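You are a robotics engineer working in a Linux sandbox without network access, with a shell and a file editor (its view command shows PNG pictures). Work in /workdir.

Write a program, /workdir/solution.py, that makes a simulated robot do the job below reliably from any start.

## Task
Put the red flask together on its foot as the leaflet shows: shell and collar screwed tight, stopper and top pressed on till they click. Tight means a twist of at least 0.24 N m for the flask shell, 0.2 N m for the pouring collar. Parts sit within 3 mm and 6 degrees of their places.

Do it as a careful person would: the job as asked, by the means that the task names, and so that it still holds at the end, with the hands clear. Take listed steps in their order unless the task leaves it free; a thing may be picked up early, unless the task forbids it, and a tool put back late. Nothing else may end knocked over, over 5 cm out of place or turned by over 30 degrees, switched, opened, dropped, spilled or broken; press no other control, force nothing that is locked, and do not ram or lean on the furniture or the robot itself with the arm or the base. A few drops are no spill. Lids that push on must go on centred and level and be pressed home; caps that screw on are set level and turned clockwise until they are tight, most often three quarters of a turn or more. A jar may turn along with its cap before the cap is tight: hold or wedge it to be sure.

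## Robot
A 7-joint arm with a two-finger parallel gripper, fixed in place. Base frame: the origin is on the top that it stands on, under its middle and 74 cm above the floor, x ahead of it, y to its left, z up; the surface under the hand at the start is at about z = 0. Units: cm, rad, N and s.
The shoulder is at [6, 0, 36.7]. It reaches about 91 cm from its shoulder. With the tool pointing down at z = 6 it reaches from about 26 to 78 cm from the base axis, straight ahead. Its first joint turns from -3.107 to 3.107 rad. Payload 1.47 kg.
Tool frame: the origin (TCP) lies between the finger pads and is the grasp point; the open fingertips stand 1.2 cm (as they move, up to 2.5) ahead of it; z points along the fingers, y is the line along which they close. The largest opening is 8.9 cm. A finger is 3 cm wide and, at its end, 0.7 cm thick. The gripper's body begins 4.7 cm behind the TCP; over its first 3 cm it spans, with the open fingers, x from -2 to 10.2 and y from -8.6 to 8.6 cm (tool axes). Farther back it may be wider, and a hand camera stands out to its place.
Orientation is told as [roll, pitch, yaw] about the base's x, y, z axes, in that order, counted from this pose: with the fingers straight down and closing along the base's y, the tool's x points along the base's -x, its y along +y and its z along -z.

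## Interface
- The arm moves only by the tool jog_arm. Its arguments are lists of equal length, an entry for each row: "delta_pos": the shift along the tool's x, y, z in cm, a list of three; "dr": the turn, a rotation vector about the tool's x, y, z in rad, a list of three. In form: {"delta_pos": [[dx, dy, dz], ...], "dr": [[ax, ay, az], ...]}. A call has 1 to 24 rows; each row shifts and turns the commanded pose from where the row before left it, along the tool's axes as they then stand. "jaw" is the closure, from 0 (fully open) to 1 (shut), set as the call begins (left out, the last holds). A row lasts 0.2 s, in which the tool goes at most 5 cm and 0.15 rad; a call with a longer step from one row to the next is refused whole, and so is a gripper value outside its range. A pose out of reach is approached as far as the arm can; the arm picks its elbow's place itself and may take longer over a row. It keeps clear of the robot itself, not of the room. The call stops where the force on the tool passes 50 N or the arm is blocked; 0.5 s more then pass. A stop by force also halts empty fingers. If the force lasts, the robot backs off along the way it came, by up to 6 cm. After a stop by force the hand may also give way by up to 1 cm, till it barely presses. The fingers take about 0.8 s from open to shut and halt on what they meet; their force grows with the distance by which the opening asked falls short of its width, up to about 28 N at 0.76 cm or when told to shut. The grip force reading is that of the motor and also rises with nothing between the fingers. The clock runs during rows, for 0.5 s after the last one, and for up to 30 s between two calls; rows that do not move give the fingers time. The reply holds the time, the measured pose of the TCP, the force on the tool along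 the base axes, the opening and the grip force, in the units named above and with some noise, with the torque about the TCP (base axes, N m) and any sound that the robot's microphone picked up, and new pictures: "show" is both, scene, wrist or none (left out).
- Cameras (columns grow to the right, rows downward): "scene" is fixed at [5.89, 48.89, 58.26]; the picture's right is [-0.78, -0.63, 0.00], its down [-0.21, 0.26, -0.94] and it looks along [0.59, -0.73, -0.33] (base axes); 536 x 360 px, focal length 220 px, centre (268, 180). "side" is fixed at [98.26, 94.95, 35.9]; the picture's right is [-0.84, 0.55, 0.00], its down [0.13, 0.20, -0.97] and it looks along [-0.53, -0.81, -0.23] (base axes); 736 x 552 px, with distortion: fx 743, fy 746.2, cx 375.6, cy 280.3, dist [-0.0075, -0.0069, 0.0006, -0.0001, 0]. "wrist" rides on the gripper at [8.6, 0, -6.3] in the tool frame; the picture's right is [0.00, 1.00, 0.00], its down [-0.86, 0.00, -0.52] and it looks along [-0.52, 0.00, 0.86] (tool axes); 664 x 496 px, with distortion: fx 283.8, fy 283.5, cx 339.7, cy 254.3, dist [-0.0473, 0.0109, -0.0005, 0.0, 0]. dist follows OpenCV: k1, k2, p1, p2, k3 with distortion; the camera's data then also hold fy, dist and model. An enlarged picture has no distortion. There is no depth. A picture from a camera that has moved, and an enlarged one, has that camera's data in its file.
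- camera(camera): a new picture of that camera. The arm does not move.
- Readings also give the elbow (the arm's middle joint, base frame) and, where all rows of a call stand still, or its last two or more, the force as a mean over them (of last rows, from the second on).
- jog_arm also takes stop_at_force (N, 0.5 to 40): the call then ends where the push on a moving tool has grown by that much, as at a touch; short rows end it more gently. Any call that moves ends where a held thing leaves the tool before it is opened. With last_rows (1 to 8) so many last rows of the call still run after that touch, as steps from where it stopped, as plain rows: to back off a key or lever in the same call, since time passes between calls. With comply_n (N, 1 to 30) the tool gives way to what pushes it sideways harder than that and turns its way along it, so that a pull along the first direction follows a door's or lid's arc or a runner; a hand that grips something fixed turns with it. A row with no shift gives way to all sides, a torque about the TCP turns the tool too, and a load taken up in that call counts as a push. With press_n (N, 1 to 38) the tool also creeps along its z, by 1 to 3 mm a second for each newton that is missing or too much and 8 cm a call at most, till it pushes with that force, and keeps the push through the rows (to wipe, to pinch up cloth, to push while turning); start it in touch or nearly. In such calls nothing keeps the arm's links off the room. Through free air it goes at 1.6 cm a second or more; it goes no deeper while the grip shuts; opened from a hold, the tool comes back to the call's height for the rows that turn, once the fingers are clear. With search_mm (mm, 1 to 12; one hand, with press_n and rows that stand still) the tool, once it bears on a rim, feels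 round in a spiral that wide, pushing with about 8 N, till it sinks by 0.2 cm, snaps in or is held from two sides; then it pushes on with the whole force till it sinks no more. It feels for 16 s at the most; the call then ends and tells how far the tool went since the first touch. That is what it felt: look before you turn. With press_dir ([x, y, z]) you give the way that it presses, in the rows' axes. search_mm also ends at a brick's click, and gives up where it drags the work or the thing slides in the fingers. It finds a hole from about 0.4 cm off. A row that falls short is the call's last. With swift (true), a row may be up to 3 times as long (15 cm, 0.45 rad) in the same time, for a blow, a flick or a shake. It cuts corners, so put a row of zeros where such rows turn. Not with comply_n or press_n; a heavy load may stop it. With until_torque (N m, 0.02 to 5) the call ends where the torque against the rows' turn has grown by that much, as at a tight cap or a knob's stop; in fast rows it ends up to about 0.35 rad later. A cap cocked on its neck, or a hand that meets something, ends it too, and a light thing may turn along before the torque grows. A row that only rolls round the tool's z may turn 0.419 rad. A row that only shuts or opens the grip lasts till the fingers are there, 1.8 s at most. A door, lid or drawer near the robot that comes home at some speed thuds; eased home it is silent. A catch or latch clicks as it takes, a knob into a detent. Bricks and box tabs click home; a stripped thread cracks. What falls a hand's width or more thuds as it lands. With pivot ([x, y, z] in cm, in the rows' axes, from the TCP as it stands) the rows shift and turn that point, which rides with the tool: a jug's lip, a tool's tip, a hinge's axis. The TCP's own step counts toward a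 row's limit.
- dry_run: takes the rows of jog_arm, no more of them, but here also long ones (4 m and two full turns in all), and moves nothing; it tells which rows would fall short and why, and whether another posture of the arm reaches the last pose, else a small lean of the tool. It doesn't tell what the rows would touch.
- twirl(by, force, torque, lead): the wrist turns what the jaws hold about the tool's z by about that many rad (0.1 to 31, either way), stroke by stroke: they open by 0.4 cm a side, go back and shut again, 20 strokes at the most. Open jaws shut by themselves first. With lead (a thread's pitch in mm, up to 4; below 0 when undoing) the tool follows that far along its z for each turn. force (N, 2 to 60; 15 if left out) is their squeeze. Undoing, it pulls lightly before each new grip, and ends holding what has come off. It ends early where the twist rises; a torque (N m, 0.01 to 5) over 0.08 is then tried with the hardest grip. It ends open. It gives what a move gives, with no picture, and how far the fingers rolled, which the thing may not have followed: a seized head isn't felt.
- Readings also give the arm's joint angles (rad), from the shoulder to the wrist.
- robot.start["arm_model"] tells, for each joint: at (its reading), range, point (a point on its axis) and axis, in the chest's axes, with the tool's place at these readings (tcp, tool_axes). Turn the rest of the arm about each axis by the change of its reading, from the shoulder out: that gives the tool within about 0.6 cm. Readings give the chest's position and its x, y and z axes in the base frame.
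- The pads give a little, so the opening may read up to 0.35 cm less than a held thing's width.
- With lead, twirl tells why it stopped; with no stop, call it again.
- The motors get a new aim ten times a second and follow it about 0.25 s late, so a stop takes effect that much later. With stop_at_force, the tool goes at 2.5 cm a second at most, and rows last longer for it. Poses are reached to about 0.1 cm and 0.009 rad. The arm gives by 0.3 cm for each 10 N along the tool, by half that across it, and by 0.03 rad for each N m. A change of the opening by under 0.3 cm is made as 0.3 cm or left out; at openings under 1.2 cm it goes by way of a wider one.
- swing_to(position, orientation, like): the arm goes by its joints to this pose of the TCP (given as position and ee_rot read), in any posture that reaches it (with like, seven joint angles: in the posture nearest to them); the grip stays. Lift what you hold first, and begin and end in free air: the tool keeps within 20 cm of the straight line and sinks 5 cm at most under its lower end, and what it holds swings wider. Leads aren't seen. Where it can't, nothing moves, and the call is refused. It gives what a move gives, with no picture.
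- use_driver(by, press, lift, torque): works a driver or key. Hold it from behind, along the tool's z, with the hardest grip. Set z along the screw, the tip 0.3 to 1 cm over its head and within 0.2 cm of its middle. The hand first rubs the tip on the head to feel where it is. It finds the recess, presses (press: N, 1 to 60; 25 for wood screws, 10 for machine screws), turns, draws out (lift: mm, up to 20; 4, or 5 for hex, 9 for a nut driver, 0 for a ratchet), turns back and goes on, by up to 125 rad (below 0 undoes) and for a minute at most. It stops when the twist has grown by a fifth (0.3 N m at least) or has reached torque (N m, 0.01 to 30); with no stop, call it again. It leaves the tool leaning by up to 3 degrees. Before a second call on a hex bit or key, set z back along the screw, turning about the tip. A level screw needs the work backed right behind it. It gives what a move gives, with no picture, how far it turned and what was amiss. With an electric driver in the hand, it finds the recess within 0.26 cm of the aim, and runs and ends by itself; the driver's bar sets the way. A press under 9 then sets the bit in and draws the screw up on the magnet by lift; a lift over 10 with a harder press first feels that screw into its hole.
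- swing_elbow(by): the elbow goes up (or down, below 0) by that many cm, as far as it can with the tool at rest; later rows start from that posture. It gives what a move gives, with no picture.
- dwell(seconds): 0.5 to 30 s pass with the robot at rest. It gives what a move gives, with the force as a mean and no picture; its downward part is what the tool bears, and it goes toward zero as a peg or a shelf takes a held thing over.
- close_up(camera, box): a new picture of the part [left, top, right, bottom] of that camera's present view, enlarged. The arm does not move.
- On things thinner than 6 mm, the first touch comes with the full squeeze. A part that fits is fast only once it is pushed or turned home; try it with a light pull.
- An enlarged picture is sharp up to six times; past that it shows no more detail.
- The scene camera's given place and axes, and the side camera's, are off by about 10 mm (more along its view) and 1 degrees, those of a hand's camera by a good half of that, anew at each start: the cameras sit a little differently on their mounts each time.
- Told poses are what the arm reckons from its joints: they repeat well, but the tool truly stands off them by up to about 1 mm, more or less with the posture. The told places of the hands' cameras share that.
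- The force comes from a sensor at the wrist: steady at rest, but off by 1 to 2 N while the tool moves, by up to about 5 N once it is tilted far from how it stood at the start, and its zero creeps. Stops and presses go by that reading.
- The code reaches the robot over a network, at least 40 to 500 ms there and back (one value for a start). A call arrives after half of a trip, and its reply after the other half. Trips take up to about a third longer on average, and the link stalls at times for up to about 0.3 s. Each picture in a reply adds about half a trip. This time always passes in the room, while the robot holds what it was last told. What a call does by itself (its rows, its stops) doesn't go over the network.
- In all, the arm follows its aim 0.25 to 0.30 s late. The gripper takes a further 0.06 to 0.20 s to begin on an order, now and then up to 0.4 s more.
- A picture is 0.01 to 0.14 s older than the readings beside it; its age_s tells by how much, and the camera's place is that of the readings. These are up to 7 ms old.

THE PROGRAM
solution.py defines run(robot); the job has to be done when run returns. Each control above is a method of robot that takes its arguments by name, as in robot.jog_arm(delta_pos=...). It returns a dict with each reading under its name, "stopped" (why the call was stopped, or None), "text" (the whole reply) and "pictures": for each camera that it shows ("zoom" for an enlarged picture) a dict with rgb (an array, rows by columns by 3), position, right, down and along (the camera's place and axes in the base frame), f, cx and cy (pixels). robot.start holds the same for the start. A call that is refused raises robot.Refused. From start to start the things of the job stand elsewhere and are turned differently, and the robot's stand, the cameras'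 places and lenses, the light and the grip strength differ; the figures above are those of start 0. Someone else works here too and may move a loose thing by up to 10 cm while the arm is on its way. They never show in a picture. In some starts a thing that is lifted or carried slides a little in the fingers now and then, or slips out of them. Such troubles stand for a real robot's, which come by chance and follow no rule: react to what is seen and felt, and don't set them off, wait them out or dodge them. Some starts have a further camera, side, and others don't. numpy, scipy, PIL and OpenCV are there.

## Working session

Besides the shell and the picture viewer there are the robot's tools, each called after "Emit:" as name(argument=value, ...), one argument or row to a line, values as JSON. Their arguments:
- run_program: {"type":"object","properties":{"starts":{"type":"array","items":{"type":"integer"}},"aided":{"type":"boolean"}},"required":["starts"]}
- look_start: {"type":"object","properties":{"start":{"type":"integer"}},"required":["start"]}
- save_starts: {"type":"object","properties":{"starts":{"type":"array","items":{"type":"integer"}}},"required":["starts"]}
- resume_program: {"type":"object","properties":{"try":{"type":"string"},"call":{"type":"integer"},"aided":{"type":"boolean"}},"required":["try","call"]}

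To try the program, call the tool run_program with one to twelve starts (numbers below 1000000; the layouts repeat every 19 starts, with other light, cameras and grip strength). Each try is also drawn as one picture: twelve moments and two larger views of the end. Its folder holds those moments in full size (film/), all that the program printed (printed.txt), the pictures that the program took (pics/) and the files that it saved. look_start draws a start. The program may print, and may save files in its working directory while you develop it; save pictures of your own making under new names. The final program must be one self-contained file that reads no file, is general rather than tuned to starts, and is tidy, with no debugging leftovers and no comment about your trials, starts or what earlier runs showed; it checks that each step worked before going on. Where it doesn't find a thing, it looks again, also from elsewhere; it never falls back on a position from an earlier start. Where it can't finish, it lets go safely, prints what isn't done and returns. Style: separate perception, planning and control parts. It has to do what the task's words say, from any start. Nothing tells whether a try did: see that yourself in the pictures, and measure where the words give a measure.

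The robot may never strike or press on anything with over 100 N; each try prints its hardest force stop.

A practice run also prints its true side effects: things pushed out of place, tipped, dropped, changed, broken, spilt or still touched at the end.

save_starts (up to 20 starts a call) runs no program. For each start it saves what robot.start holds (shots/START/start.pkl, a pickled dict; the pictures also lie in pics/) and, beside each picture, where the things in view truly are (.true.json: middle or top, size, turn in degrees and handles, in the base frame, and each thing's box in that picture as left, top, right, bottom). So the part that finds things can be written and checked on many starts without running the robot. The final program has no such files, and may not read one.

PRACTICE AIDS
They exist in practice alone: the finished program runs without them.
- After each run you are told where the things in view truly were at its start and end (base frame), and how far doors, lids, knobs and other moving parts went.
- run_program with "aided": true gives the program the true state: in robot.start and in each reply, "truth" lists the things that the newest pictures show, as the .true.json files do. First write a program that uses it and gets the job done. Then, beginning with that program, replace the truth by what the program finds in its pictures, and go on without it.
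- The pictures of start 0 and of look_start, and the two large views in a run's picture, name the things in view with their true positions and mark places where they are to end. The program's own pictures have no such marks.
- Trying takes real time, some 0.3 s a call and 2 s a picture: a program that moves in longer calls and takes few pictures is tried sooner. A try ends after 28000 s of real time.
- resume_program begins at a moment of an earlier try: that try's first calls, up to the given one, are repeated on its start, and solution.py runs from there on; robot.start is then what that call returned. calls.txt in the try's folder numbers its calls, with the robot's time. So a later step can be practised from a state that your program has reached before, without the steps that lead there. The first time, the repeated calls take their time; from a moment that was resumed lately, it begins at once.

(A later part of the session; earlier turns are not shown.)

```bash
cd /workdir && cat src/f_job.py
```

```text
class Scout:
    """Moves the camera about to find the board, the loose parts and what is on the flask."""

    def __init__(self, arm, eyes, bench):
        self.arm, self.eyes, self.bench, self.searches = arm, eyes, bench, Counter()

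    def survey(self):
        """Find the foot, learn from it how the camera sits, find the parts and feel the height."""
        arm, bench, mount = self.arm, self.bench, self.eyes.mount
        arm.open_to(Arm.WIDEST)
        arm.untwist()
        self.find_foot()
        arm.hover(bench.middle + 20 * Z)
        sightings = self.sight_foot_all_round()
        foot = calibrate(mount, sightings, at_height(bench.middle, BOARD_THICKNESS))
        bench.flask[FOOT] = foot
        views = self.look_over()
        for shape in (SHELL, LINER, TOP, COLLAR, SEAL, CUSHION, STOPPER):
            fit = self.seek(shape, views, bench.resting_poses(shape, on_side=False))
            if fit.support > LIKELY:
                bench.note(shape, bench.loose, fit.pose)
            else:
                self.locate(shape)
        bench.peg = bench.loose[SEAL].base
        arm.hover(foot.at(TRAVEL_HEIGHT - foot.base[2]))
        self.glance()
        self.locate_lost()
        arm.hover(foot.at(7))
        sightings += self.sight_foot(0.8)
        underside = self.feel_foot()
        bench.flask[FOOT] = calibrate(mount, sightings, at_height(foot.base, underside))
        for shape, pose in bench.loose.items():
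            bench.loose[shape] = pose.moved((underside - foot.base[2]) * Z)

    def find_foot(self):
        for lookout in LOOKOUTS:
            self.arm.move(lookout, tool_at(bearing(lookout) - 0.9))
            view = self.eyes.wide()
            for place in search([view], FOOT, Pose(at_height(lookout, BOARD_THICKNESS)), 33, 0.0, 3):
                fit = self.eyes.examine(FOOT, [place.pose], level_slides(1.0, 1.5))
                if fit.support > LIKELY:
                    self.bench.set_board(fit.pose, board_direction([view], fit.pose.base))
                    return
        raise Mishap('the foot was not found')

    def sight_foot(self, span):
        pose = self.bench.flask[FOOT]
        view = self.eyes.close_up(FOOT, pose, span)
        fit = fit_pose(view, FOOT, pose, level_slides(span, span))
        fit = fit_pose(view, FOOT, fit.pose, level_slides(0.4, 0.8))
        return [Sighting(view, fit.pose)] if fit.support > LIKELY else []

    def sight_foot_all_round(self):
        wrist, sightings = self.arm.joints[6], self.sight_foot(2.5)
        for _ in range(3):
            self.arm.roll(-np.pi / 2 if wrist > 0 else np.pi / 2)
            sightings += self.sight_foot(2.5)
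        self.arm.roll(wrist - self.arm.joints[6])
        if len(sightings) < 3:
            raise Mishap('the foot could not be measured')
        return sightings

    def feel_foot(self):
        """Touch the foot's floor with the fingertips. Returns the height of its underside."""
        arm = self.arm
        arm.open_to(0)
        touched = arm.feel(self.bench.middle + 1.2 * Z, force=2, stride=0.2)
        underside = arm.tcp[2] - finger_reach(arm.opening) - FOOT_FLOOR
        arm.rise(5)
        if not touched or abs(underside - self.bench.middle[2]) > 1.0:
            raise Mishap('the foot was not where it was seen')
        return underside

    # ---- loose parts

    def look_over(self, aside=0.0):
        """Wide views of the board from over both its halves and its middle."""
        arm, bench, views = self.arm, self.bench, []
        arm.open_to(Arm.WIDEST)
        for offset in (-14, 14, 0):
            arm.hover(bench.middle + offset * bench.along - 2 * bench.back + 30 * Z, aside)
            views.append(self.eyes.wide())
        return views

    def likely_places(self, shape, views, poses, leaning):
        """The distinct places at which the views suggest a loose part in one of the poses, best first."""
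        span, slack, count = (6 + shape.height / 2, 0.4, 3) if leaning else (36, 0.2, 12)
        fits = [fit for pose in poses for fit in search(views, shape, pose, span, slack, count)
                if self.bench.may_lie(shape, fit.pose, (FOOT, CUSHION) if leaning else ())]
        places = []
        for fit in sorted(fits, key=lambda fit: -fit.support):
            if len(places) < (10 if leaning else 5) and all(
                    np.linalg.norm(fit.pose.base - place.base) > 3
                    or angle_between(fit.pose.axis, place.axis) > 0.5 for place in places):
                places.append(fit.pose)
        return places

    def examine_loose(self, shape, pose, span):
        """Measure a loose part near a pose. One that fell may lean, or lie on something."""
        slides, tilts = level_slides(span), ()
        if shape in self.bench.fell:
            across = unit(np.cross(pose.axis, [0.3, 0.5, 0.1]))
            slides = level_slides(span, min(span, 0.9))
            tilts = [(way, min(span, 1) / max(shape.height, 5)) for way in (across, np.cross(pose.axis, across))]
        return self.eyes.examine(shape, [pose], slides, tilts, self.bench.others(shape))

    def examine_from_over(self, shape, pose):
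        """The best fit near a pose; a part that fell is tried either way round."""
        with suppress(Mishap):
            self.arm.hover(at_height(pose.at(shape.height / 2), TRAVEL_HEIGHT))
        fit = self.examine_loose(shape, pose, 1.5)
        if shape in self.bench.fell and fit.support > ABSENT:
            poses = [fit.pose] + [Pose(fit.pose.at(shape.height), -fit.pose.axis)] * (shape is not SEAL)
            fit = max([fit] + [self.examine_loose(shape, pose, 0.6) for pose in poses],
                      key=lambda fit: fit.evidence)
        return fit

    def seek(self, shape, views, poses, best=Fit(None), leaning=False):
        """Look closely at the likely places, from here and from over each, till a fit is sure."""
        places = self.likely_places(shape, views, poses, leaning) if best.support < SURE else []
        for place in [] if shape in self.bench.fell else places:
            if best.support < SURE:
                best = best_of([best, self.examine_loose(shape, place, 2.5)])
        for place in places:
            if best.support < SURE:
                best = best_of([best, self.examine_from_over(shape, place)])
        return best

    def locate(self, shape):
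        """Look for a part standing, on the flask, lying and leaning, and again from other sides."""
        bench, sides = self.bench, (0.0, 0.0, -1.6, 3.1)
        for _ in sides:
            views = self.look_over(sides[self.searches[shape] % len(sides)])
            self.searches[shape] += 1
            fit = self.seek(shape, views, bench.resting_poses(shape, on_side=False))
            if fit.support < (SURE if shape in bench.fell else LIKELY) and self.find_on_flask(shape):
                return
            if shape in bench.fell:
                fit = self.seek(shape, views, bench.leaning_poses(shape), fit, leaning=True)
                fit = self.seek(shape, views, bench.resting_poses(shape, on_side=True), fit)
            if fit.support > LIKELY:
                return bench.note(shape, bench.loose, fit.pose)
            bench.fell.add(shape)
        raise Stuck(f'the {shape.name} was not found')

    def locate_lost(self):
        while self.bench.lost:
            self.locate(self.bench.lost[0])

    def glance(self):
        """Check in one wide view that the loose parts in sight are still where they were."""
        view, in_hand = self.eyes.wide(), [(self.arm.held[0], self.arm.held_pose())] if self.arm.held else []
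        for shape, pose in list(self.bench.loose.items()):
            others = self.bench.others(shape) + in_hand
            if (seems_gone(view, shape, pose, others)
                    and self.eyes.examine(shape, [pose], level_slides(0.8), (), others).support < ABSENT):
                self.bench.lose(shape)

    # ---- parts on the flask and in the hand

    def see_on_flask(self, shape, guesses):
        """Measure a part on the flask, where it may sit cocked. Returns whether it was seen."""
        tilt = 0.15 if shape.height < 5 else 0.03
        cocked = [guess.moved(0, turn(1.8 * tilt * heading(angle)), guess.at(shape.height / 2))
                  for guess in guesses for angle in np.arange(6) * np.pi / 3]
        fit = self.eyes.examine(shape, guesses + cocked, level_slides(0.4, 0.6), [(X, tilt), (Y, tilt)],
                                self.bench.others(shape))
        if fit.support > LIKELY:
            self.bench.note(shape, self.bench.flask, fit.pose)
        return fit.support > LIKELY

    def find_on_flask(self, shape):
        bench, handling = self.bench, HANDLING[shape]
        if any(other not in bench.flask for other in list(HANDLING)[:list(HANDLING).index(shape)]):
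            return False
        guesses = [bench.home(shape, height) for height in np.arange(handling.seat, handling.rest + 1, 0.8)]
        self.arm.hover(guesses[-1].at(shape.height + 4))
        return self.see_on_flask(shape, guesses)

    def check_seat(self, shape):
        """Look from just over the flask whether a part sits in its place."""
        home = self.bench.home(shape)
        self.arm.move(at_height(home.base, self.bench.flask_top + 3.8), stride=1.5)
        if not self.see_on_flask(shape, [home, self.bench.flask[shape]]):
            raise Mishap('it is no longer seen on the flask')
        return self.bench.is_home(shape)

    def check_hold(self):
        """Measure how the part sits in the fingers, for it may have slid."""
        arm, shape, pose = self.arm, self.arm.held[0], self.arm.held_pose()
        x, y, z = arm.tool.T
        guesses = [pose.moved(slide * z, turn(tilt * y), arm.tcp + 1.5 * z)
                   for slide in (0, 0.8) for tilt in (0, -0.17, 0.17)]
        width = arm.opening + tip_play(*arm.held, arm.opening)
        fit = self.eyes.examine(shape.squeezed(y, width) if shape in RUBBER else shape, guesses,
                                [(x, 0.7), (y, 0.15), (z, 0.9)], [(y, 0.1), (x, 0.02)],
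                                self.bench.others(shape))
        if fit.support < LIKELY or grip_depth(shape, arm.in_tool(fit.pose), arm.opening) < 0.1:
            raise Mishap('it is not seen in the fingers')
        arm.held = shape, arm.in_tool(fit.pose)


class Carrier:
    """Takes parts, and sets them on the flask or down on the board."""

    def __init__(self, arm, scout, bench):
        self.arm, self.scout, self.bench = arm, scout, bench

    def remeasure(self, shape, span):
        bench = self.bench
        if shape in bench.flask:
            if self.scout.see_on_flask(shape, [bench.flask[shape]]):
                return bench.flask[shape]
        else:
            fit = self.scout.examine_loose(shape, bench.loose[shape], span)
            if fit.support > LIKELY:
                bench.loose[shape] = fit.pose
                return fit.pose
        raise Mishap('it is no longer where it was')

    def straddle(self, shape, pose, grasp, standoff):
        """Bring the open fingers round a part, to the grasp for its pose. Returns that pose."""
        arm = self.arm
        tcp, tool = grasp(pose)
        before = tcp - standoff * tool[:, 2]
        arm.travel(at_height(before, max(before[2], TRAVEL_HEIGHT)), tool)
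        self.scout.glance()
        if self.bench.lost:
            raise Mishap(f'the {self.bench.lost[0].name} has been moved')
        arm.move(before, tool)
        tcp, tool = grasp(self.remeasure(shape, 0.8))
        arm.move_exactly(tcp - standoff * tool[:, 2], tool)
        if arm.feel(arm.aim_tcp + ((tcp - arm.aim_tcp) @ tool[:, 2]) * tool[:, 2], force=4):
            if np.linalg.norm(arm.tcp - tcp) > 0.4:
                raise Mishap('the fingers met something')
        pose = self.remeasure(shape, 0.4)
        miss = at_height(grasp(pose)[0] - arm.tcp, 0)
        if np.linalg.norm(miss) > 0.06:
            arm.move(arm.aim_tcp + miss)
        return pose

    def pinch_off_ground(self, ask):
        """Close on a ring that lies flat, with the fingertips brushing the ground."""
        arm = self.arm
        arm.open_to(ask + 0.7)
        arm.feel(arm.aim_tcp - 0.6 * Z, force=1.5, stride=0.15)
        arm.open_to(ask)

    def pinch_on_peg(self, ask):
        """Close on the soft ring so lightly and evenly that it stays free on its peg, or the neck."""
        arm = self.arm
        arm.wait()
        unloaded = arm.force
        arm.open_to(ask)
        for _ in range(6):
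            if abs(arm.opening - ask) < 0.05:
                break
            arm.open_to(ask + 0.6)
            arm.open_to(ask)
        for _ in range(6):
            arm.wait()
            sideways = (arm.force - unloaded) @ arm.tool[:, 1]
            if abs(sideways) < 0.15:
                break
            arm.push(0.05 * np.sign(sideways) * arm.tool[:, 1])

    def lift(self, shape, pose, width):
        """Close the fingers on a part of this width, raise it a little and check the hold."""
        arm = self.arm
        play = tip_play(shape, arm.in_tool(pose), width)
        ask = width - HANDLING[shape].give - play
        if shape is not SEAL:
            arm.open_to(ask)
        elif play > 0.05 and shape in self.bench.loose:
            self.pinch_off_ground(ask)
        else:
            self.pinch_on_peg(ask)
        if abs(arm.opening - width) > 1.0:
            raise Mishap('the fingers did not close on it')
        self.bench.note(shape)
        arm.held = shape, arm.in_tool(pose)
        arm.follow([(arm.aim_tcp + 0.15 * k * Z, arm.aim_tool) for k in (1, 2, 3, 4, 5, 8, 12)], 1)
        self.scout.check_hold()
        self.scout.glance()

    def take(self, shape, pose, yaw, lean=0.0):
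        grasp, width, standoff = grip_for(shape, pose)
        self.arm.open_to(opening_for(width))
        pose = self.straddle(shape, pose, lambda seen: grasp(self.bench, shape, seen, yaw, lean), standoff)
        self.lift(shape, pose, width)

    def pick(self, shape):
        """Take an upright part, from the board or from the flask."""
        bench = self.bench
        pose, opening = {**bench.loose, **bench.flask}[shape], opening_for(HANDLING[shape].width)
        yaw = best_yaw(bench, lambda a: top_grasp(bench, shape, pose, a), opening, [shape], bench.yaw)
        if shape is SEAL and shape in bench.flask:   # squeezed across its slope, it would clamp the neck
            yaw = min(np.arctan2(pose.axis[1], pose.axis[0]) + np.array([-0.5, 0.5]) * np.pi,
                      key=lambda a: abs(wrist_angle(pose.base, tool_at(a))))
        self.take(shape, pose, yaw)

    def rescue(self, shape):
        """Bring a part that lies awkwardly to a free spot, and more upright if it fell."""
        pose = self.bench.loose[shape]
        if shape is SEAL and pose.tilt <= FALLEN:
            self.draw_seal_clear()
        else:
            self.take(shape, pose, *rescue_angles(self.bench, shape))
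            self.put_down()

    def draw_seal_clear(self):
        """Slide the seal over the ground by a fingertip in its hole: leaning fingers can't lift it."""
        arm, bench = self.arm, self.bench
        tcp, tool, stroke = hooking(bench)
        arm.open_to(0)
        arm.travel(tcp + 2 * Z, tool)
        for share in (0.15, 0.25, 0.6):
            arm.feel(at_height(arm.aim_tcp, tcp[2] - 1.5), force=2, stride=0.25)
            arm.rise(0.15)
            arm.feel(arm.aim_tcp + share * stroke, force=6)
        arm.move(arm.aim_tcp - 0.1 * stroke + 2 * Z, stride=1.0)
        bench.fell.add(SEAL)
        bench.lose(SEAL)

    def put_down(self):
        """Rest the held part on a free spot of the board, and let go of it there."""
        arm, bench, (shape, pose) = self.arm, self.bench, self.arm.held
        tcp, tool = landing(bench, shape, pose, arm.opening + 1.5)
        try:
            arm.travel(tcp + 2 * Z, tool)
        except Mishap:
            if not arm.feels_part():
                raise
        arm.feel(at_height(arm.aim_tcp, tcp[2] - 1.0), force=2.5, stride=0.25)
        pose = arm.held_pose()
        arm.release()
        bench.fell.add(shape)
        bench.note(shape, bench.loose, bench.settled(shape, pose))

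    def carrying_pose(self, base, yaw):
        """The TCP and the tool's axes that hold the part upright with its underside at base."""
        pose = self.arm.held[1]
        tool = turn(swing_between(tool_at(yaw) @ pose.axis, Z)) @ tool_at(yaw)
        return base - tool @ pose.base, tool

    def hold_over(self, place, yaw):
        """Bring the held part's underside to a place, upright."""
        goal = place
        for _ in range(3):
            self.arm.move(*self.carrying_pose(goal, yaw), stride=1.0)
            miss = at_height(place - self.arm.held_pose().base, 0)
            if np.linalg.norm(miss) < 0.08:
                break
            goal = goal + 0.6 * miss

    def lower(self, shape):
        """Lower the held part till it rests. Returns whether it went in far enough."""
        arm, handling, floor = self.arm, HANDLING[shape], self.bench.middle[2]
        if shape is SEAL:   # too soft to be felt; the fingertips stop short of the liner's shoulder
            drop = arm.tcp[2] - finger_reach(arm.opening) - (floor + handling.seat + 0.5)
        else:
            drop = arm.held_pose().base[2] - (floor + handling.seat) + (0.2 if shape is CUSHION else 0.5)
        arm.feel(arm.aim_tcp - drop * Z, force=2 if shape is SEAL else 3,
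                 stride=0.5 if shape is SHELL else 0.25)
        if shape is not CUSHION and arm.held_pose().base[2] > floor + handling.rest:
            self.scout.check_hold()
        return shape is CUSHION or arm.held_pose().base[2] < floor + handling.rest

    def set_on(self, shape):
        """Carry the held part to the flask, lower it till it rests there, and let go.

        Where it catches, it is raised a little and tried again, turned a little and slightly aside.
        """
        arm, bench = self.arm, self.bench
        rest = bench.home(shape, HANDLING[shape].rest).base
        yaw = best_yaw(bench, lambda a: self.carrying_pose(rest, a), arm.opening + 1.2, bench.flask, bench.yaw)
        arm.travel(*self.carrying_pose(at_height(rest, bench.flask_top + 1.4), yaw))
        self.scout.check_hold()
        height = bench.flask_top + 0.4
        for attempt in range(14):
            aside = 0.02 * max(attempt - 3, 0) * heading(2.4 * attempt)
            self.hold_over(at_height(rest + aside, height), yaw)
            if self.lower(shape):
                break
            height, yaw = arm.held_pose().base[2] + 0.35, yaw + 0.07
            arm.rise(0.35)
        else:
            raise Mishap('it does not go into its place')
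        pose = bench.home(shape) if shape is CUSHION else arm.held_pose()
        arm.release(0.9 if shape in RUBBER else 1.5)
        arm.move(at_height(arm.aim_tcp, pose.at(shape.height + 3.8)[2]), tool_at(yaw), stride=1.5)
        if not self.scout.see_on_flask(shape, [pose]):
            raise Mishap('it is not seen on the flask')


class Fastener:
    """Presses and screws parts home that rest on the flask. The hand starts and ends over it."""

    def __init__(self, arm, bench):
        self.arm, self.bench, self.clicked = arm, bench, set()

    def fasten(self, shape, again):
        """Returns whether the part's own sign was met: its twist, or its click."""
        arm = self.arm
        if again and shape not in SCREWED:
            arm.roll(np.pi / 2 if arm.joints[6] < 0 else -np.pi / 2)
        if shape is CUSHION:
            self.seat_cushion()
        elif shape is SEAL:
            self.press(self.bench.home(SEAL).at(SEAL.height), 3.8, 36 if again else 26)
        elif shape in SCREWED:
            return self.screw(shape)
        elif shape in LATCHED:
            if self.press(self.bench.flask[shape].at(shape.height), 0.8 * shape.radius - 0.3, 42):
                self.clicked.add(shape)
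            arm.open_to(7.0)
            return shape in self.clicked
        return True

    def press(self, top, opening, limit):
        """Press straight down with the fingertips, till a click or a force. Returns whether it clicked."""
        arm = self.arm
        arm.open_to(opening)
        arm.move_exactly(at_height(top, arm.aim_tcp[2]), tool_at(arm.yaw))
        arm.wait()
        unloaded, clicks = arm.force, arm.clicks
        if not arm.feel(at_height(arm.aim_tcp, top[2] + finger_reach(opening) - 1.0), force=2, stride=0.3):
            raise Mishap('the fingers found nothing to press')
        touch = arm.aim_tcp
        for _ in range(30):
            load = arm.force - unloaded
            if arm.clicks > clicks or load[2] > limit:
                break
            arm.push(at_height(0.7 * (top - arm.tcp) + 0.012 * load, -0.2))
        arm.move(at_height(touch, arm.tcp[2] + 0.1), stride=0.4)
        arm.rise(1.5, stride=0.5)
        return arm.clicks > clicks

    def seat_cushion(self):
        """Press the cushion down by its floor, drawing it to the middle of the foot."""
        arm, middle = self.arm, self.bench.middle
        floor = self.bench.flask[CUSHION].at(CUSHION_FLOOR)
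        arm.open_to(0)
        arm.move_exactly(at_height(floor, arm.aim_tcp[2]), tool_at(arm.yaw))
        arm.feel(at_height(arm.aim_tcp, floor[2] + finger_reach(0) - 0.6), force=2, stride=0.25)
        if level_gap(floor, middle) > 0.15:
            arm.feel(at_height(middle + 0.3 * (middle - floor), arm.aim_tcp[2] - 0.1), force=6, stride=0.1)
            arm.feel(arm.aim_tcp - 0.8 * Z, force=3, stride=0.2)
        arm.rise(2.5, stride=1.0)
        arm.open_to(6.0)

    def grip_thread(self, shape, wrist):
        """Take a screwed part from above, with the last joint at this angle. Returns the TCP."""
        arm, bench = self.arm, self.bench
        arm.open_to(HANDLING[shape].width + 1.6)
        arm.roll(wrist - arm.joints[6])
        pose = bench.home(shape, bench.flask[shape].base[2] - bench.middle[2])
        tcp, tool = top_grasp(bench, shape, pose, arm.yaw)
        arm.move_exactly(at_height(tcp, arm.aim_tcp[2]), tool)
        arm.feel(at_height(arm.aim_tcp, tcp[2] + 0.1))
        arm.open_to(0)
        return tcp

    def leave_thread(self, shape):
        arm = self.arm
        arm.open_to(HANDLING[shape].width + 1.6)
        arm.rise(shape.height - HANDLING[shape].tips + 1.5)
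        arm.roll(wrist_angle(arm.tcp, arm.roomy_tool(arm.tcp)) - arm.joints[6])

    def screw(self, shape):
        """Start the thread under a light push, run it down, then turn on till the twist is felt."""
        arm, twist = self.arm, TWIST[shape]
        tcp = self.grip_thread(shape, -2.6)
        arm.roll(5.2, 0.3, press_n=4, until_torque=0.15)
        for _ in range(3):
            if arm.twirl(20, twist):
                break
        arm.move_exactly(at_height(tcp, arm.aim_tcp[2]), tool_at(arm.yaw))
        if arm.joints[6] > 1.5:
            arm.roll(-2.0)
        arm.wait()
        unloaded = arm.twist
        arm.open_to(0)
        for _ in range(40):
            if arm.twist - unloaded >= twist:
                break
            arm.push(0 * Z, 0.02 if arm.twist - unloaded < 0.04 else 0.006)
        tight = arm.twist - unloaded >= twist
        self.leave_thread(shape)
        return tight

    def unscrew(self, shape):
        self.grip_thread(shape, 0.0)
        self.arm.twirl(-25, 0.8)
        self.leave_thread(shape)


class Job:
    """The leaflet's steps in their order, each checked before the next."""
    STEPS_FOR_A_PART = 36

    def __init__(self, robot):
        self.bench = Bench()
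        self.arm = Arm(robot, self.bench)
        self.scout = Scout(self.arm, Eyes(robot, self.arm), self.bench)
        self.carrier = Carrier(self.arm, self.scout, self.bench)
        self.fastener = Fastener(self.arm, self.bench)
        self.to_do, self.steps, self.fastenings = list(HANDLING), Counter(), Counter()
        self.shaken = False   # whether a part has fallen since the flask was last seen in order

    def prepare(self):
        for _ in range(3):
            try:
                return self.scout.survey()
            except Mishap as mishap:
                print(f'Survey: {mishap}; looking again.')
        raise Stuck('the work place could not be made out')

    def advance(self, shape):
        """Do the one thing that a part needs next."""
        arm, bench = self.arm, self.bench
        if arm.swerve > 0.9 and shape not in bench.flask:
            arm.untwist()
        if bench.lost:
            self.scout.locate_lost()
        elif shape in bench.loose and self.shaken:
            self.review()
        elif shape in bench.loose and lies_awkwardly(bench, shape):
            self.carrier.rescue(shape)
        elif shape in bench.loose or not bench.is_set_on(shape):
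            self.carrier.pick(shape)
            self.carrier.set_on(shape)
        else:
            self.finish(shape)

    def finish(self, shape):
        """Fasten a part and check it. If that fails twice running, set the part on afresh."""
        arm, bench = self.arm, self.bench
        over = at_height(bench.home(shape).base, bench.flask_top + 3.8)
        if np.linalg.norm(arm.tcp - over) > 2:
            arm.hover(over)
        again = self.fastenings[shape] % 2 == 1
        self.fastenings[shape] += 1
        fastened = self.fastener.fasten(shape, again)
        seated = self.scout.check_seat(shape)
        if seated and fastened:
            self.to_do.remove(shape)
        elif self.fastenings[shape] >= 6:
            raise Stuck(f'the {shape.name} does not go home')
        elif again and not seated and shape is not SEAL and shape not in self.fastener.clicked:
            if shape in SCREWED:
                self.fastener.unscrew(shape)
                self.scout.find_on_flask(shape)
            self.carrier.pick(shape)
            self.carrier.set_on(shape)

    def review(self):
        """Go back to an earlier step if its part, not yet held by the shell, is out of place."""
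        bench, order = self.bench, list(HANDLING)
        done, self.shaken = order[:-len(self.to_do)], False
        for shape in [] if SHELL in done else done[1:] or done:
            if not self.scout.find_on_flask(shape):
                bench.fell.add(shape)
                bench.lose(shape)
            if shape in bench.lost or not bench.is_home(shape):
                self.to_do = order[order.index(shape):]
                return

    def let_go(self):
        """Put down what is held, free the fingers and raise the hand."""
        arm = self.arm
        with suppress(Mishap):
            if arm.held:
                self.bench.fell.add(arm.held[0])
                if arm.feels_part():
                    self.carrier.put_down()
        with suppress(Mishap):
            arm.release()
            arm.move(at_height(arm.aim_tcp, max(arm.aim_tcp[2] + 4, TRAVEL_HEIGHT)), stride=2.0)

    def assemble(self):
        self.prepare()
        while self.to_do:
            shape = self.to_do[0]
            self.steps[shape] += 1
            if self.steps[shape] > self.STEPS_FOR_A_PART:
                raise Stuck('too many tries')
            try:
                self.advance(shape)
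            except Mishap as mishap:
                print(f'The {shape.name}: {mishap}; looking again.')
                self.let_go()
                self.bench.lose(shape)
                self.shaken = shape in self.bench.fell


def run(robot):
    job = Job(robot)
    try:
        job.assemble()
        print('The flask is assembled.')
    except Stuck as reason:
        print(f'Not done: {", ".join(shape.name for shape in job.to_do)} ({reason}).')
    job.let_go()
```

```bash
cd /workdir && cat src/a_head.py src/d_planning.py
```

```text
"""Assemble the red flask on its foot: cushion, liner, seal, shell, collar, stopper, top.

The file has four parts: the shapes of the things, perception (finding and measuring them with
the wrist camera), planning (grasps and paths) and control (arm motions and the job's steps).
Units are cm, rad, N and N m; places are in the robot's base frame.
"""
from collections import Counter
from contextlib import suppress
from copy import copy
from dataclasses import dataclass, field
from functools import cached_property

import cv2
import numpy as np
from scipy import ndimage
from scipy.optimize import least_squares
from scipy.spatial import ConvexHull
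from scipy.spatial.transform import Rotation

X, Y, Z = np.eye(3)


def unit(v):
    return v / np.maximum(np.linalg.norm(v, axis=-1, keepdims=True), 1e-9)


def turn(rotvec):
    return Rotation.from_rotvec(rotvec).as_matrix()


def angle_between(a, b):
    return float(np.arccos(np.clip(unit(a) @ unit(b), -1, 1)))


def wrap(angle):
    return (angle + np.pi) % (2 * np.pi) - np.pi


def heading(angle):
    return np.array([np.cos(angle), np.sin(angle), 0.0])


def level_gap(a, b):
    return float(np.hypot(a[0] - b[0], a[1] - b[1]))


def at_height(point, z):
    return np.array([point[0], point[1], z], float)



# ======================================================================================
# Planning
# ======================================================================================

TOOL_DOWN = np.diag([-1.0, 1.0, -1.0])
SHOULDER = np.array([6.0, 0.0, 36.7])
ARM_FOLDED, ARM_STRETCHED = 11.7, 64.5   # the least and the most from the shoulder to the wrist
HAND_LENGTH, HAND_OFFSET = 24.7, 7.6     # from the wrist to the TCP: along the tool, and across it
COLUMN_RADIUS = 7.0                      # of the arm's first link
PLATE_FRONT, PLATE_TOP = 14.0, 11.0      # of the plate that carries the arm
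TRAVEL_HEIGHT = 23.0
WRIST_LIMIT = 2.9
YAWS = np.arange(-8, 8) * np.pi / 8
LEAN_RANGE = (-0.55, 1.12)   # how far the hand can lean near the board: camera down, camera up
FALLEN = 0.6                 # a part that is tilted more has to be stood up first


def tool_at(yaw, lean=0.0):
    """The tool's axes with the fingers down and the camera looking towards heading(yaw)."""
    return turn(yaw * Z) @ TOOL_DOWN @ turn(lean * Y)


def swing_between(a, b):
    """The rotation vector of the shortest turn from one direction to another."""
    return unit(np.cross(a, b)) * angle_between(a, b)


def lean_and_yaw(tool):
    lean = swing_between(-Z, tool[:, 2])
    camera_side = turn(-lean) @ tool[:, 0]
    return lean, np.arctan2(-camera_side[1], -camera_side[0])


def bearing(point):
    return np.arctan2(point[1] - SHOULDER[1], point[0] - SHOULDER[0])


def wrist_angle(tcp, tool):
    """About where the last joint stands at a pose, with the elbow up."""
    return wrap(bearing(tcp) - np.pi - lean_and_yaw(tool)[1])


def overreach(tcp, tool, margin=0.0):
    """How far the wrist gets too far out (above 0) or in (below 0) as the hand comes down to a pose."""
    outward, along = heading(bearing(tcp)), tool[:, 2]
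    wrist = tcp - HAND_LENGTH * along - HAND_OFFSET * unit(outward - (outward @ along) * along) - SHOULDER
    rise = max(-wrist[2], wrist[2] + max(TRAVEL_HEIGHT - tcp[2], 0))
    span = np.hypot(*wrist[:2])
    return span - np.clip(span, ARM_FOLDED + margin, np.sqrt(ARM_STRETCHED ** 2 - rise ** 2) - margin)


def within_reach(tcp, tool, margin):
    """The place nearest to a wanted one that the hand reaches with a margin."""
    return tcp - overreach(tcp, tool, margin) * heading(bearing(tcp))


def hand_points(opening):
    """Points over the fingers, knuckles, body, camera and wrist, in the tool's axes."""
    half, tip = opening / 2, finger_reach(opening)
    boxes = [((-1.5, 1.5), (half, half + 0.8), (tip - 1.5, tip)),
             ((-1.5, 1.5), (half, half + 1.6), (tip - 4.5, tip - 2.0)),
             ((-2.0, 2.0), (half, half + 4.2), (-9.0, tip - 4.7)),
             ((-3.8, 3.8), (0.0, 6.2), (-16.0, -6.5)),
             ((-6.0, -3.8), (0.0, 2.8), (-14.0, -8.5)),
             ((6.5, 11.0), (0.0, 2.6), (-9.0, -4.7)),
             ((-5.5, 5.5), (0.0, 5.5), (-26.0, -17.0))]
    points = np.concatenate([
        np.stack(np.meshgrid(*[np.linspace(a, b, int((b - a) / 2.2) + 2) for a, b in box]), -1)
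        .reshape(-1, 3) for box in boxes])
    return np.concatenate([points, points * [1, -1, 1]])


class Bench:
    """What is known to be where: the board, its fittings, the loose parts and the flask so far."""

    def __init__(self):
        self.flask, self.loose = {}, {}
        self.lost = []        # parts that have to be looked for
        self.fell = set()     # parts that may no longer stand upright
        self.peg = None       # where the seal is kept
        self.back = self.along = self.yaw = None

    def set_board(self, foot, back):
        self.flask, self.loose = {FOOT: foot}, {}
        self.back, self.along, self.yaw = back, np.cross(Z, back), np.arctan2(back[1], back[0])

    @property
    def middle(self):
        return self.flask[FOOT].base

    @property
    def flask_top(self):
        return max(pose.at(shape.height)[2] for shape, pose in self.flask.items())

    def others(self, shape):
        return [item for item in {**self.flask, **self.loose}.items() if item[0] is not shape]

    def note(self, shape, where=None, pose=None):
        """Note that a part is now among the loose ones or on the flask, or else in the hand."""
        self.flask.pop(shape, None)
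        self.loose.pop(shape, None)
        self.lost = [other for other in self.lost if other is not shape]
        if where is not None:
            where[shape] = pose

    def lose(self, shape):
        self.note(shape)
        self.lost.append(shape)

    def home(self, shape, height=None):
        """A part's upright pose on the flask: in its seat, or at a height over the foot's underside."""
        handling = HANDLING[shape]
        centre = self.flask[handling.onto].at(handling.onto.height)
        return Pose(at_height(centre, self.middle[2] + (handling.seat if height is None else height)))

    def is_set_on(self, shape):
        """Whether a part rests on the flask so that it can be fastened."""
        pose, rest = self.flask[shape], self.home(shape, HANDLING[shape].rest)
        leeway = {CUSHION: 0.4, SEAL: 0.3}.get(shape, 0.12)
        return (level_gap(pose.at(shape.height / 2), rest.base) < 0.25 + leeway
                and pose.tilt < leeway and pose.base[2] < rest.base[2] + leeway)

    def is_home(self, shape):
        pose, home = self.flask[shape], self.home(shape)
        tolerance = 0.3 if shape in SCREWED + LATCHED else 0.2
        return (abs(pose.base[2] - home.base[2]) < tolerance and pose.tilt < 0.07
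                and level_gap(pose.base, home.base) < 0.35)

    def on_board(self, points, margin=0.0):
        offset = points - self.middle
        return ((np.abs(offset @ self.along) < BOARD_HALF_LENGTH + margin)
                & (np.abs(offset @ self.back) < BOARD_HALF_WIDTH + margin))

    def ground(self, points):
        """Height of the board or table under points. The leaflet may lean anywhere behind."""
        behind = (points - self.middle) @ self.back - BOARD_HALF_WIDTH
        return np.maximum(self.middle[2] - BOARD_THICKNESS * ~self.on_board(points, 0.5),
                          np.minimum(1.5 * behind, 27.0))

    def obstacles(self, points, ignored=()):
        """For each thing on the board: the points' level distance from it, and its top."""
        rounds = [(self.middle, self.middle, 5.8, self.middle[2] + 1.0)]
        if self.peg is not None:
            rounds.append((self.peg, self.peg, 1.9, self.middle[2] + 1.3))
        for shape, pose in self.others(None):
            if shape not in ignored:
                rounds.append((pose.base, pose.at(shape.height), shape.radius,
                               shape.hull(pose)[:, 2].max()))
        for a, b, radius, top in rounds:
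            offset, length = (points - a)[:, :2], (b - a)[:2]
            along = np.clip(offset @ length / max(length @ length, 1e-6), 0, 1)
            yield np.linalg.norm(offset - np.outer(along, length), axis=1) - radius, top

    def headroom(self, points, margin):
        """How far the points can sink before one meets something within a level margin of it."""
        floor = self.ground(points)
        for shape in self.lost:
            floor = np.maximum(floor, self.middle[2] + shape.height)
        for distance, top in self.obstacles(points):
            floor = np.maximum(floor, np.where(distance < margin, top, -np.inf))
        return (points[:, 2] - floor).min()

    def elbow_room(self, points, ignored=()):
        """The least level distance from the points to a thing as high as they are, up to 2.5."""
        room = 2.5 if (points[:, 2] > self.ground(points) - 0.05).all() else -2.5
        room = np.where(points[:, 2] < PLATE_TOP, points[:, 0] - PLATE_FRONT,
                        np.hypot(*(points - SHOULDER).T[:2]) - COLUMN_RADIUS).min(initial=room)
        for distance, top in self.obstacles(points, ignored):
            room = distance[points[:, 2] < top + 0.15].min(initial=room)
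        return room

    def free_spots(self):
        """The places on the board, in easy reach, that are farthest from everything, best first."""
        spots = np.array([self.middle + u * self.along + v * self.back
                          for u in range(-27, 28, 3) for v in range(-9, 4, 3)])
        room = np.min([distance - 0.3 * min(top - self.middle[2], 15)
                       for distance, top in self.obstacles(spots)], axis=0)
        reach = np.linalg.norm((spots - SHOULDER)[:, :2], axis=1)
        return spots[np.argsort(0.5 * np.maximum(np.abs(reach - 47) - 8, 0) - np.minimum(room, 10))[:20]]

    def resting_poses(self, shape, on_side):
        """The ways in which a loose part may lie, on its side or on end, on the board or the table."""
        if on_side:
            count = int(np.pi * max(shape.height / 0.9, 6))
            rests = [rest.moved(0, turn(2 * np.pi * k / count * Z))
                     for rest in shape.rests() if rest.axis[0] > 0.1 for k in range(count)]
        elif shape is SEAL:
            rests = [Pose(PEG_LUG_HEIGHT * Z), Pose(0 * Z)]
        else:
            rests = [Pose(0 * Z)] + [Pose(shape.height * Z, -Z)] * (shape in self.fell)
        drops = (0, BOARD_THICKNESS) if shape in self.fell else (0,)
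        return [rest.moved(self.middle - drop * Z) for rest in rests for drop in drops]

    def leaning_poses(self, shape):
        """The ways in which a fallen part may lean, with its middle over the foot."""
        step = min(1.2 / shape.height, 0.25)
        for tilt in np.arange(step, np.pi / 2 if shape is SEAL else np.pi, step):
            if shape.height > 6 and tilt > 0.35 and abs(tilt - np.pi / 2) > 0.2:
                continue
            for angle in np.arange(0, 2 * np.pi, step / np.sin(tilt)):
                axis = turn(tilt * heading(angle)) @ Z
                pose = Pose(-shape.height / 2 * axis, axis)
                yield pose.moved(self.middle + (0.4 - shape.hull(pose)[:, 2].min()) * Z)

    def settled(self, shape, pose):
        """The resting pose on the board or the table that is nearest to a pose."""
        rest = min(shape.rests(), key=lambda rest: abs(rest.tilt - pose.tilt))
        middle = pose.at(shape.height / 2)
        ground = self.middle[2] - (0 if self.on_board(middle) else BOARD_THICKNESS)
        return rest.moved(at_height(middle, ground), turn(np.arctan2(pose.axis[1], pose.axis[0]) * Z))

    def may_lie(self, shape, pose, ignored=()):
        """Whether a loose part would be in reach at a pose, with ground under it and room."""
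        middle = pose.at(shape.height / 2)
        below_board = shape.hull(pose)[:, 2].min() < self.middle[2] - 1.5
        return (middle[0] > PLATE_FRONT and level_gap(middle, SHOULDER) < 85
                and below_board != self.on_board(middle)
                and (middle - self.middle) @ self.back < BOARD_HALF_WIDTH + shape.radius + 1
                and all(level_gap(middle, place.at(other.height / 2)) > other.radius + 1
                        for other, place in self.others(shape) if other not in ignored))


def opening_for(width):
    return min(width + 2.0, 8.9)


def grip_depth(shape, pose, opening):
    """How far a part, at pose in the tool, reaches back between the fingers."""
    return finger_reach(opening) - min(pose.base[2], pose.at(shape.height)[2])


def tip_play(shape, pose, opening):
    """How much wider than the opening the fingers stand where they meet a part near their tips."""
    return np.interp(grip_depth(shape, pose, opening), [0.7, 0.85], [0.1, 0.0])


def clear_of_ground(bench, tcp, tool, width):
    """A grasp, raised as far as the closed fingers need to stay off the ground."""
    corners = tcp + np.array([[x, 0, finger_reach(width)] for x in (-1.5, 1.5)]) @ tool.T
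    return tcp + max((bench.ground(corners) + 0.12 - corners[:, 2]).max(), 0) * Z, tool


def top_grasp(bench, shape, pose, yaw, lean=0.0):
    """The TCP and the tool's axes that take a part from its upper end."""
    width, tips = HANDLING[shape].width, HANDLING[shape].tips
    if shape is SEAL and shape in bench.flask:
        tips = -0.1   # the liner's shoulder lies just below
    if shape in SCREWED:
        tips += 0.8 * abs(np.sin(lean))   # the fingers' lower corners stand over a flange
    tool = turn(swing_between(Z, pose.axis)) @ tool_at(yaw, lean)
    tcp = pose.at(tips) - tool @ [-0.7 * np.sign(lean), 0, finger_reach(width)]
    return clear_of_ground(bench, tcp, tool, width)


def girth_grasp(bench, shape, pose, yaw, lean):
    """The TCP and the tool's axes that take a part across its girth, however it lies."""
    tool, width = tool_at(yaw, lean), 2 * shape.radius
    closing = tool[:, 1]
    tool = turn(swing_between(closing, closing - (closing @ pose.axis) * pose.axis)) @ tool
    height = max(0.6 * shape.height, min(shape.height, 2.7))
    if pose.axis[2] < -0.9:
        height = shape.height / 2
    tcp = pose.at(height) - (finger_reach(width) - 0.9) * tool[:, 2]
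    return clear_of_ground(bench, tcp, tool, width)


def grip_for(shape, pose):
    """The grasp for a part that lies so, the width that the fingers meet, and the approach's length."""
    if pose.tilt > FALLEN:
        return girth_grasp, 2 * shape.radius, shape.radius + 3.5
    return top_grasp, HANDLING[shape].width, shape.height - HANDLING[shape].tips + 2.2


def room_for(bench, tcp, tool, opening, ignored):
    """The hand's level distance from the nearest thing at a pose; -inf if the arm can't get there."""
    if abs(wrist_angle(tcp, tool)) > WRIST_LIMIT:
        return -np.inf
    return bench.elbow_room(tcp + hand_points(opening) @ tool.T, ignored)


def best_yaw(bench, tcp_and_tool, opening, ignored, liked):
    """The yaw near the liked one that leaves the hand most room."""
    return wrap(max(liked + YAWS, key=lambda yaw: (
        room_for(bench, *tcp_and_tool(yaw), opening, ignored) - 0.4 * abs(yaw - liked))))


def room_from_above(bench, shape, pose):
    """The most room that the hand can have when it takes a part from above."""
    opening = opening_for(HANDLING[shape].width)
    return max(room_for(bench, *top_grasp(bench, shape, pose, bench.yaw + yaw), opening, [shape])
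               for yaw in YAWS)


def lies_awkwardly(bench, shape):
    """Whether a loose part has fallen over, or is too near, too far or too hemmed in for a plain pick."""
    pose = bench.loose[shape]
    return (pose.tilt > FALLEN or overreach(*top_grasp(bench, shape, pose, bench.yaw)) != 0
            or shape.height < 6 and room_from_above(bench, shape, pose) < 0.3)


def ease(bench, places, tool, opening, shape):
    """How easily the hand stands at these places by a part: with room, and well in reach."""
    return (min(0.8, *(room_for(bench, tcp, tool, opening, [shape]) for tcp in places))
            - 0.2 * max(abs(overreach(tcp, tool, 3.0)) for tcp in places))


def rescue_angles(bench, shape):
    """The yaw and lean of the grasp for a part that lies awkwardly.

    Room and reach come first. Then a fallen part is taken with the camera low over its
    upper end, from where the hand can turn it farthest.
    """
    pose = bench.loose[shape]
    grasp, width, standoff = grip_for(shape, pose)
    on_side = pose.tilt > FALLEN and pose.axis[2] > -0.9
    liked_yaw = np.arctan2(-pose.axis[1], -pose.axis[0]) if on_side else bench.yaw
    liked_lean = LEAN_RANGE[0] if pose.tilt > FALLEN else 0.0

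    def merit(angles):
        tcp, tool = grasp(bench, shape, pose, *angles)
        return (ease(bench, (tcp, tcp - standoff * tool[:, 2]), tool, opening_for(width), shape)
                - 0.4 * abs(angles[1] - liked_lean) - 0.1 * abs(angles[0] - liked_yaw))

    return max(((liked_yaw + yaw, lean) for yaw in ((0, np.pi) if on_side else YAWS)
                for lean in np.arange(-4, 5) / 4 * LEAN_RANGE[0]), key=merit)


def hooking(bench):
    """The TCP, the tool's axes and the stroke by which a fingertip's corner draws the seal clear."""
    pose, options = bench.loose[SEAL], []
    for yaw in bench.yaw + YAWS:
        for lean in (-0.5, 0.5):
            tool = tool_at(yaw, lean)
            stroke = -6 * unit(at_height(tool[:, 2], 0))
            tcp = pose.at(0.1) + 0.1 * stroke - tool @ [-1.5 * np.sign(lean), 0, finger_reach(0)]
            goal = bench.settled(SEAL, pose.moved(stroke))
            merit = (ease(bench, (tcp + Z, tcp + stroke), tool, 0.0, SEAL)
                     + 0.2 * min(room_from_above(bench, SEAL, goal), bench.elbow_room(SEAL.hull(goal), [SEAL]))
                     - 0.1 * abs(overreach(goal.at(2), TOOL_DOWN, 3.0)) + 0.2 * bench.on_board(goal.base, -3))
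            options.append((merit, tcp, tool, stroke))
    return max(options, key=lambda option: option[0])[1:]


def resting_lean(shape, pose):
    """The lean at which a held part, at pose in the tool, would rest as nearly upright as it can."""
    rests = np.array([rest.tilt for rest in shape.rests()])
    return min(np.linspace(*LEAN_RANGE, 168), key=lambda lean: (
        rests + 4 * np.abs(angle_between(tool_at(0, lean) @ pose.axis, Z) - rests)).min())


def landing(bench, shape, pose, opening):
    """The TCP and the tool's axes that rest a held part, at pose in the tool, on a free spot."""
    body, lean = np.vstack([hand_points(opening), shape.hull(pose)]), resting_lean(shape, pose)
    liked = bench.yaw + (np.pi if lean > 0.3 else 0)
    options = []
    for rank, spot in enumerate(bench.free_spots()):
        for aside in (0, -0.4, 0.4, -0.8, 0.8):
            tool = tool_at(liked + aside, lean)
            points = body @ tool.T
            tcp = at_height(spot - tool @ pose.at(shape.height / 2), spot[2] - points[:, 2].min())
            if abs(wrist_angle(tcp, tool)) < WRIST_LIMIT:
                options.append((bench.elbow_room(tcp + points) - 0.04 * rank - 0.4 * abs(aside), tcp, tool))
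    return max(options, key=lambda option: option[0])[1:]


def route(bench, start, goal, wrist, body, lowest, stride):
    """Waypoints from one (tcp, tool) to another, no higher than the things between them ask.

    body holds the points that travel, in the tool's axes; wrist is the last joint's angle.
    """
    (from_lean, from_yaw), (to_lean, to_yaw) = lean_and_yaw(start[1]), lean_and_yaw(goal[1])
    unturned = wrist + wrap(bearing(goal[0]) - bearing(start[0]))
    spin = min(wrap(to_yaw - from_yaw) + np.array([0, -2, 2]) * np.pi,
               key=lambda a: abs(a) + 100 * max(abs(unturned - a) - WRIST_LIMIT, 0))
    count = int(max(level_gap(start[0], goal[0]) / stride,
                    (abs(spin) + np.linalg.norm(to_lean - from_lean)) / 0.135)) + 1
    stations = [(start[0] + (goal[0] - start[0]) * f,
                 turn(from_lean + (to_lean - from_lean) * f) @ tool_at(from_yaw + spin * f))
                for f in np.linspace(0, 1, count + 1)]
    stations[1:-1] = [(within_reach(tcp, tool, 1.7), tool) for tcp, tool in stations[1:-1]]
    needed = np.array([tcp[2] + 1.4 - bench.headroom(tcp + body @ tool.T, 1.3 + stride / 2)
                       for tcp, tool in stations])
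    legs = np.maximum(np.maximum(needed[1:], needed[:-1]), lowest)
    legs = np.minimum(np.maximum.accumulate(np.maximum(legs, start[0][2])),
                      np.maximum.accumulate(np.maximum(legs, goal[0][2])[::-1])[::-1])
    waypoints = []
    for height, before, after in zip(legs, stations, stations[1:]):
        waypoints += [(at_height(tcp, height), tool) for tcp, tool in (before, after)]
    return waypoints + [goal]
```

```bash
cd /workdir && cat src/e_control.py; cat runs/050_start9/printed.txt | cut -c1-200 | grep -n -i -B12 -A12 "no longer seen" | head -80
```

```text
# ======================================================================================
# Control
# ======================================================================================

LOOKOUTS = [np.array(place, float) for place in ((46, 5, 36), (40, 28, 36), (40, -22, 36), (60, 0, 34))]


class Mishap(Exception):
    """A step went wrong in a way that another try may mend."""


class Stuck(Exception):
    """The job cannot go on."""


class Arm:
    """Moves the arm and the fingers, and keeps the newest readings."""
    WIDEST = 8.9

    def __init__(self, robot, bench):
        self.robot, self.bench, self.clicks = robot, bench, 0
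        self.held = None   # the part in the fingers, and its pose in the tool's axes
        self._read(robot.start)
        self._aim_here()

    def _read(self, reply):
        self.tcp = np.array(reply['position'], float)
        self.tool = Rotation.from_euler('xyz', reply['ee_rot']).as_matrix() @ TOOL_DOWN
        self.force = np.array(reply.get('mean force', reply['ft_force']), float)
        self.twist = reply['wrist_torque'][2]
        self.opening, self.squeeze = reply['width'], reply['gripper_force']
        self.joints, self.elbow = reply['joint angles'], np.array(reply['elbow'], float)
        self.clicks += any(sound in str(reply.get('heard')) for sound in ('snap', 'click'))
        return reply

    def _order(self, control, **arguments):
        try:
            return self._read(control(**arguments))
        except self.robot.Refused as refusal:
            self._aim_here()
            raise Mishap(f'the robot refused a move ({refusal})') from refusal

    def _aim_here(self):
        self.aim_tcp, self.aim_tool = self.tcp, self.tool

    def _jog(self, poses, **options):
        """Run one row to each pose. Returns why the arm stopped early, or None."""
        for first in range(0, len(poses), 24):
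            origin, shifts, turns = self.aim_tcp, [], []
            for tcp, tool in poses[first:first + 24]:
                shifts.append((self.aim_tool.T @ (tcp - self.aim_tcp)).tolist())
                turns.append(Rotation.from_matrix(self.aim_tool.T @ tool).as_rotvec().tolist())
                self.aim_tcp, self.aim_tool = tcp, tool
            reply = self._order(self.robot.jog_arm, delta_pos=shifts, dr=turns, **options)
            stopped = reply['stopped']
            if stopped and "row's line" in reply['text']:
                line = unit(self.aim_tcp - origin)
                self.aim_tcp = origin + line * ((self.tcp - origin) @ line)
            elif stopped or 'press_n' in options:
                self._aim_here()
            if stopped and 'left the tool' in stopped and self.held:
                raise Mishap('it slipped')
            if stopped:
                return stopped
        return None

    def _rows(self, waypoints, stride):
        rows, tcp, tool = [], self.aim_tcp, self.aim_tool
        for goal, goal_tool in waypoints:
            spin = Rotation.from_matrix(tool.T @ goal_tool).as_rotvec()
            count = int(max(np.linalg.norm(goal - tcp) / stride, np.linalg.norm(spin) / 0.14) + 0.99)
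            rows += [(tcp + (goal - tcp) * k / count, tool @ turn(spin * k / count))
                     for k in range(1, count + 1)]
            tcp, tool = rows[-1] if rows else (tcp, tool)
        return rows

    @property
    def yaw(self):
        return lean_and_yaw(self.aim_tool)[1]

    # ---- through free air

    def follow(self, waypoints, stride=4.0):
        """Pass through the waypoints, by at most stride in a row."""
        stopped = self._jog(self._rows(waypoints, stride))
        if stopped and 'left the tool' in stopped:
            stopped = self._jog(self._rows(waypoints[-1:], stride))
        if not stopped and np.linalg.norm(self.tcp - self.aim_tcp) > 1.0:
            self.wait()
        if stopped or np.linalg.norm(self.tcp - self.aim_tcp) > 1.0:
            self._aim_here()
            raise Mishap(f'the arm did not get there ({stopped or "out of reach"})')

    def move(self, tcp, tool=None, stride=4.0):
        self.follow([(tcp, self.aim_tool if tool is None else tool)], stride)

    def rise(self, by, stride=2.0):
        self.move(self.aim_tcp + by * Z, stride=stride)

    def move_exactly(self, tcp, tool):
        """Move, and take out what the arm stands off its aim."""
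        self.move(tcp, tool, stride=1.5)
        if np.linalg.norm(self.tcp - tcp) > 0.08 or np.abs(self.tool - tool).max() > 0.012:
            self._aim_here()
            self.move(tcp, tool)

    def travel(self, tcp, tool):
        """Go over the things on the bench: well above them if empty, low and slowly if not."""
        body, lowest, stride = hand_points(self.opening), TRAVEL_HEIGHT, 4.0
        if self.held:
            shape, pose = self.held
            body, lowest, stride = np.vstack([body, shape.hull(pose), pose.base]), 0.0, 2.0
        self.raise_elbow()
        self.follow(route(self.bench, (self.aim_tcp, self.aim_tool), (tcp, tool), self.joints[6],
                          body, lowest, stride), stride + 0.05)
        self.raise_elbow()

    def raise_elbow(self):
        """Bring the elbow back up if it has drifted aside, where there may be furniture."""
        if abs((self.elbow - SHOULDER) @ heading(bearing(self.tcp) + np.pi / 2)) > 10:
            with suppress(Mishap):
                self._order(self.robot.swing_elbow, by=20)

    def roomy_tool(self, tcp, aside=0.0):
        """Upright tool axes that leave the hand room at a place, facing the back if they can."""
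        return tool_at(best_yaw(self.bench, lambda yaw: (tcp, tool_at(yaw)), self.opening, (),
                                self.bench.yaw + aside))

    def hover(self, place, aside=0.0):
        tcp = within_reach(place, TOOL_DOWN, 3.0)
        self.travel(tcp, self.roomy_tool(tcp, aside))

    @property
    def swerve(self):
        """How far the elbow has swung aside, which brings joints near their limits."""
        return max(abs(self.joints[2]), abs(self.joints[4]))

    def untwist(self):
        """Go to a high pose in free air, and take the elbow-up posture there."""
        tcp = LOOKOUTS[0]
        yaw = bearing(tcp) - 0.9
        wrist = wrist_angle(tcp, tool_at(yaw))
        with suppress(Mishap):
            self.move(at_height(self.tcp, tcp[2]))
            self.move(tcp, tool_at(self.yaw))
            if self.swerve < 0.4:
                return
            self.roll(wrist + 0.3 - self.joints[6])
        self._order(self.robot.swing_to, position=tcp.tolist(), orientation=[0, 0, float(yaw)],
                    like=[bearing(tcp), -0.2, 0, 2.2, 0, 1.2, wrist])
        self.aim_tcp, self.aim_tool = tcp, tool_at(yaw)

    # ---- in touch

    def feel(self, tcp, force=3.0, stride=0.5):
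        """Move until something is touched. Returns whether that happened."""
        return self._jog(self._rows([(tcp, self.aim_tool)], stride), stop_at_force=force) is not None

    def push(self, shift, spin=0.0):
        """One small step in contact, with a roll about the fingers."""
        self._jog([(self.aim_tcp + shift, self.aim_tool @ turn(spin * Z))])

    def roll(self, angle, rate=0.4, **options):
        count = int(abs(angle) / rate) + 1
        self._jog([(self.aim_tcp, self.aim_tool @ turn(angle * k / count * Z))
                   for k in range(1, count + 1)], **options)

    def twirl(self, angle, torque):
        """Screw or unscrew what is between the fingers. Returns whether the twist stopped it."""
        reply = self._order(self.robot.twirl, by=angle, force=25, torque=torque,
                            lead=3.0 if angle > 0 else -3.0)
        self._aim_here()
        return 'twist' in (reply['stopped'] or '')

    def wait(self):
        self._order(self.robot.dwell, seconds=0.5)

    # ---- the fingers

    def open_to(self, opening):
        closure = float(np.clip(1 - opening / self.WIDEST, 0, 1))
        self._order(self.robot.jog_arm, delta_pos=[[0, 0, 0]], dr=[[0, 0, 0]], jaw=closure)

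    def in_tool(self, pose):
        return pose.moved(-self.tool.T @ self.tcp, self.tool.T)

    def held_pose(self):
        return self.held[1].moved(self.tcp, self.tool)

    def feels_part(self):
        """Whether something is between the fingers; a light hold is tightened to tell."""
        if self.squeeze < 3:
            self.open_to(self.opening - 0.5)
        return self.squeeze > 1.5 and self.opening > 0.3

    def release(self, by=1.5):
        self.held = None
        self.open_to(self.opening + by)
1-The seal: it is not seen in the fingers; looking again.
2:The seal: it is no longer seen on the flask; looking again.
3-seal on
```

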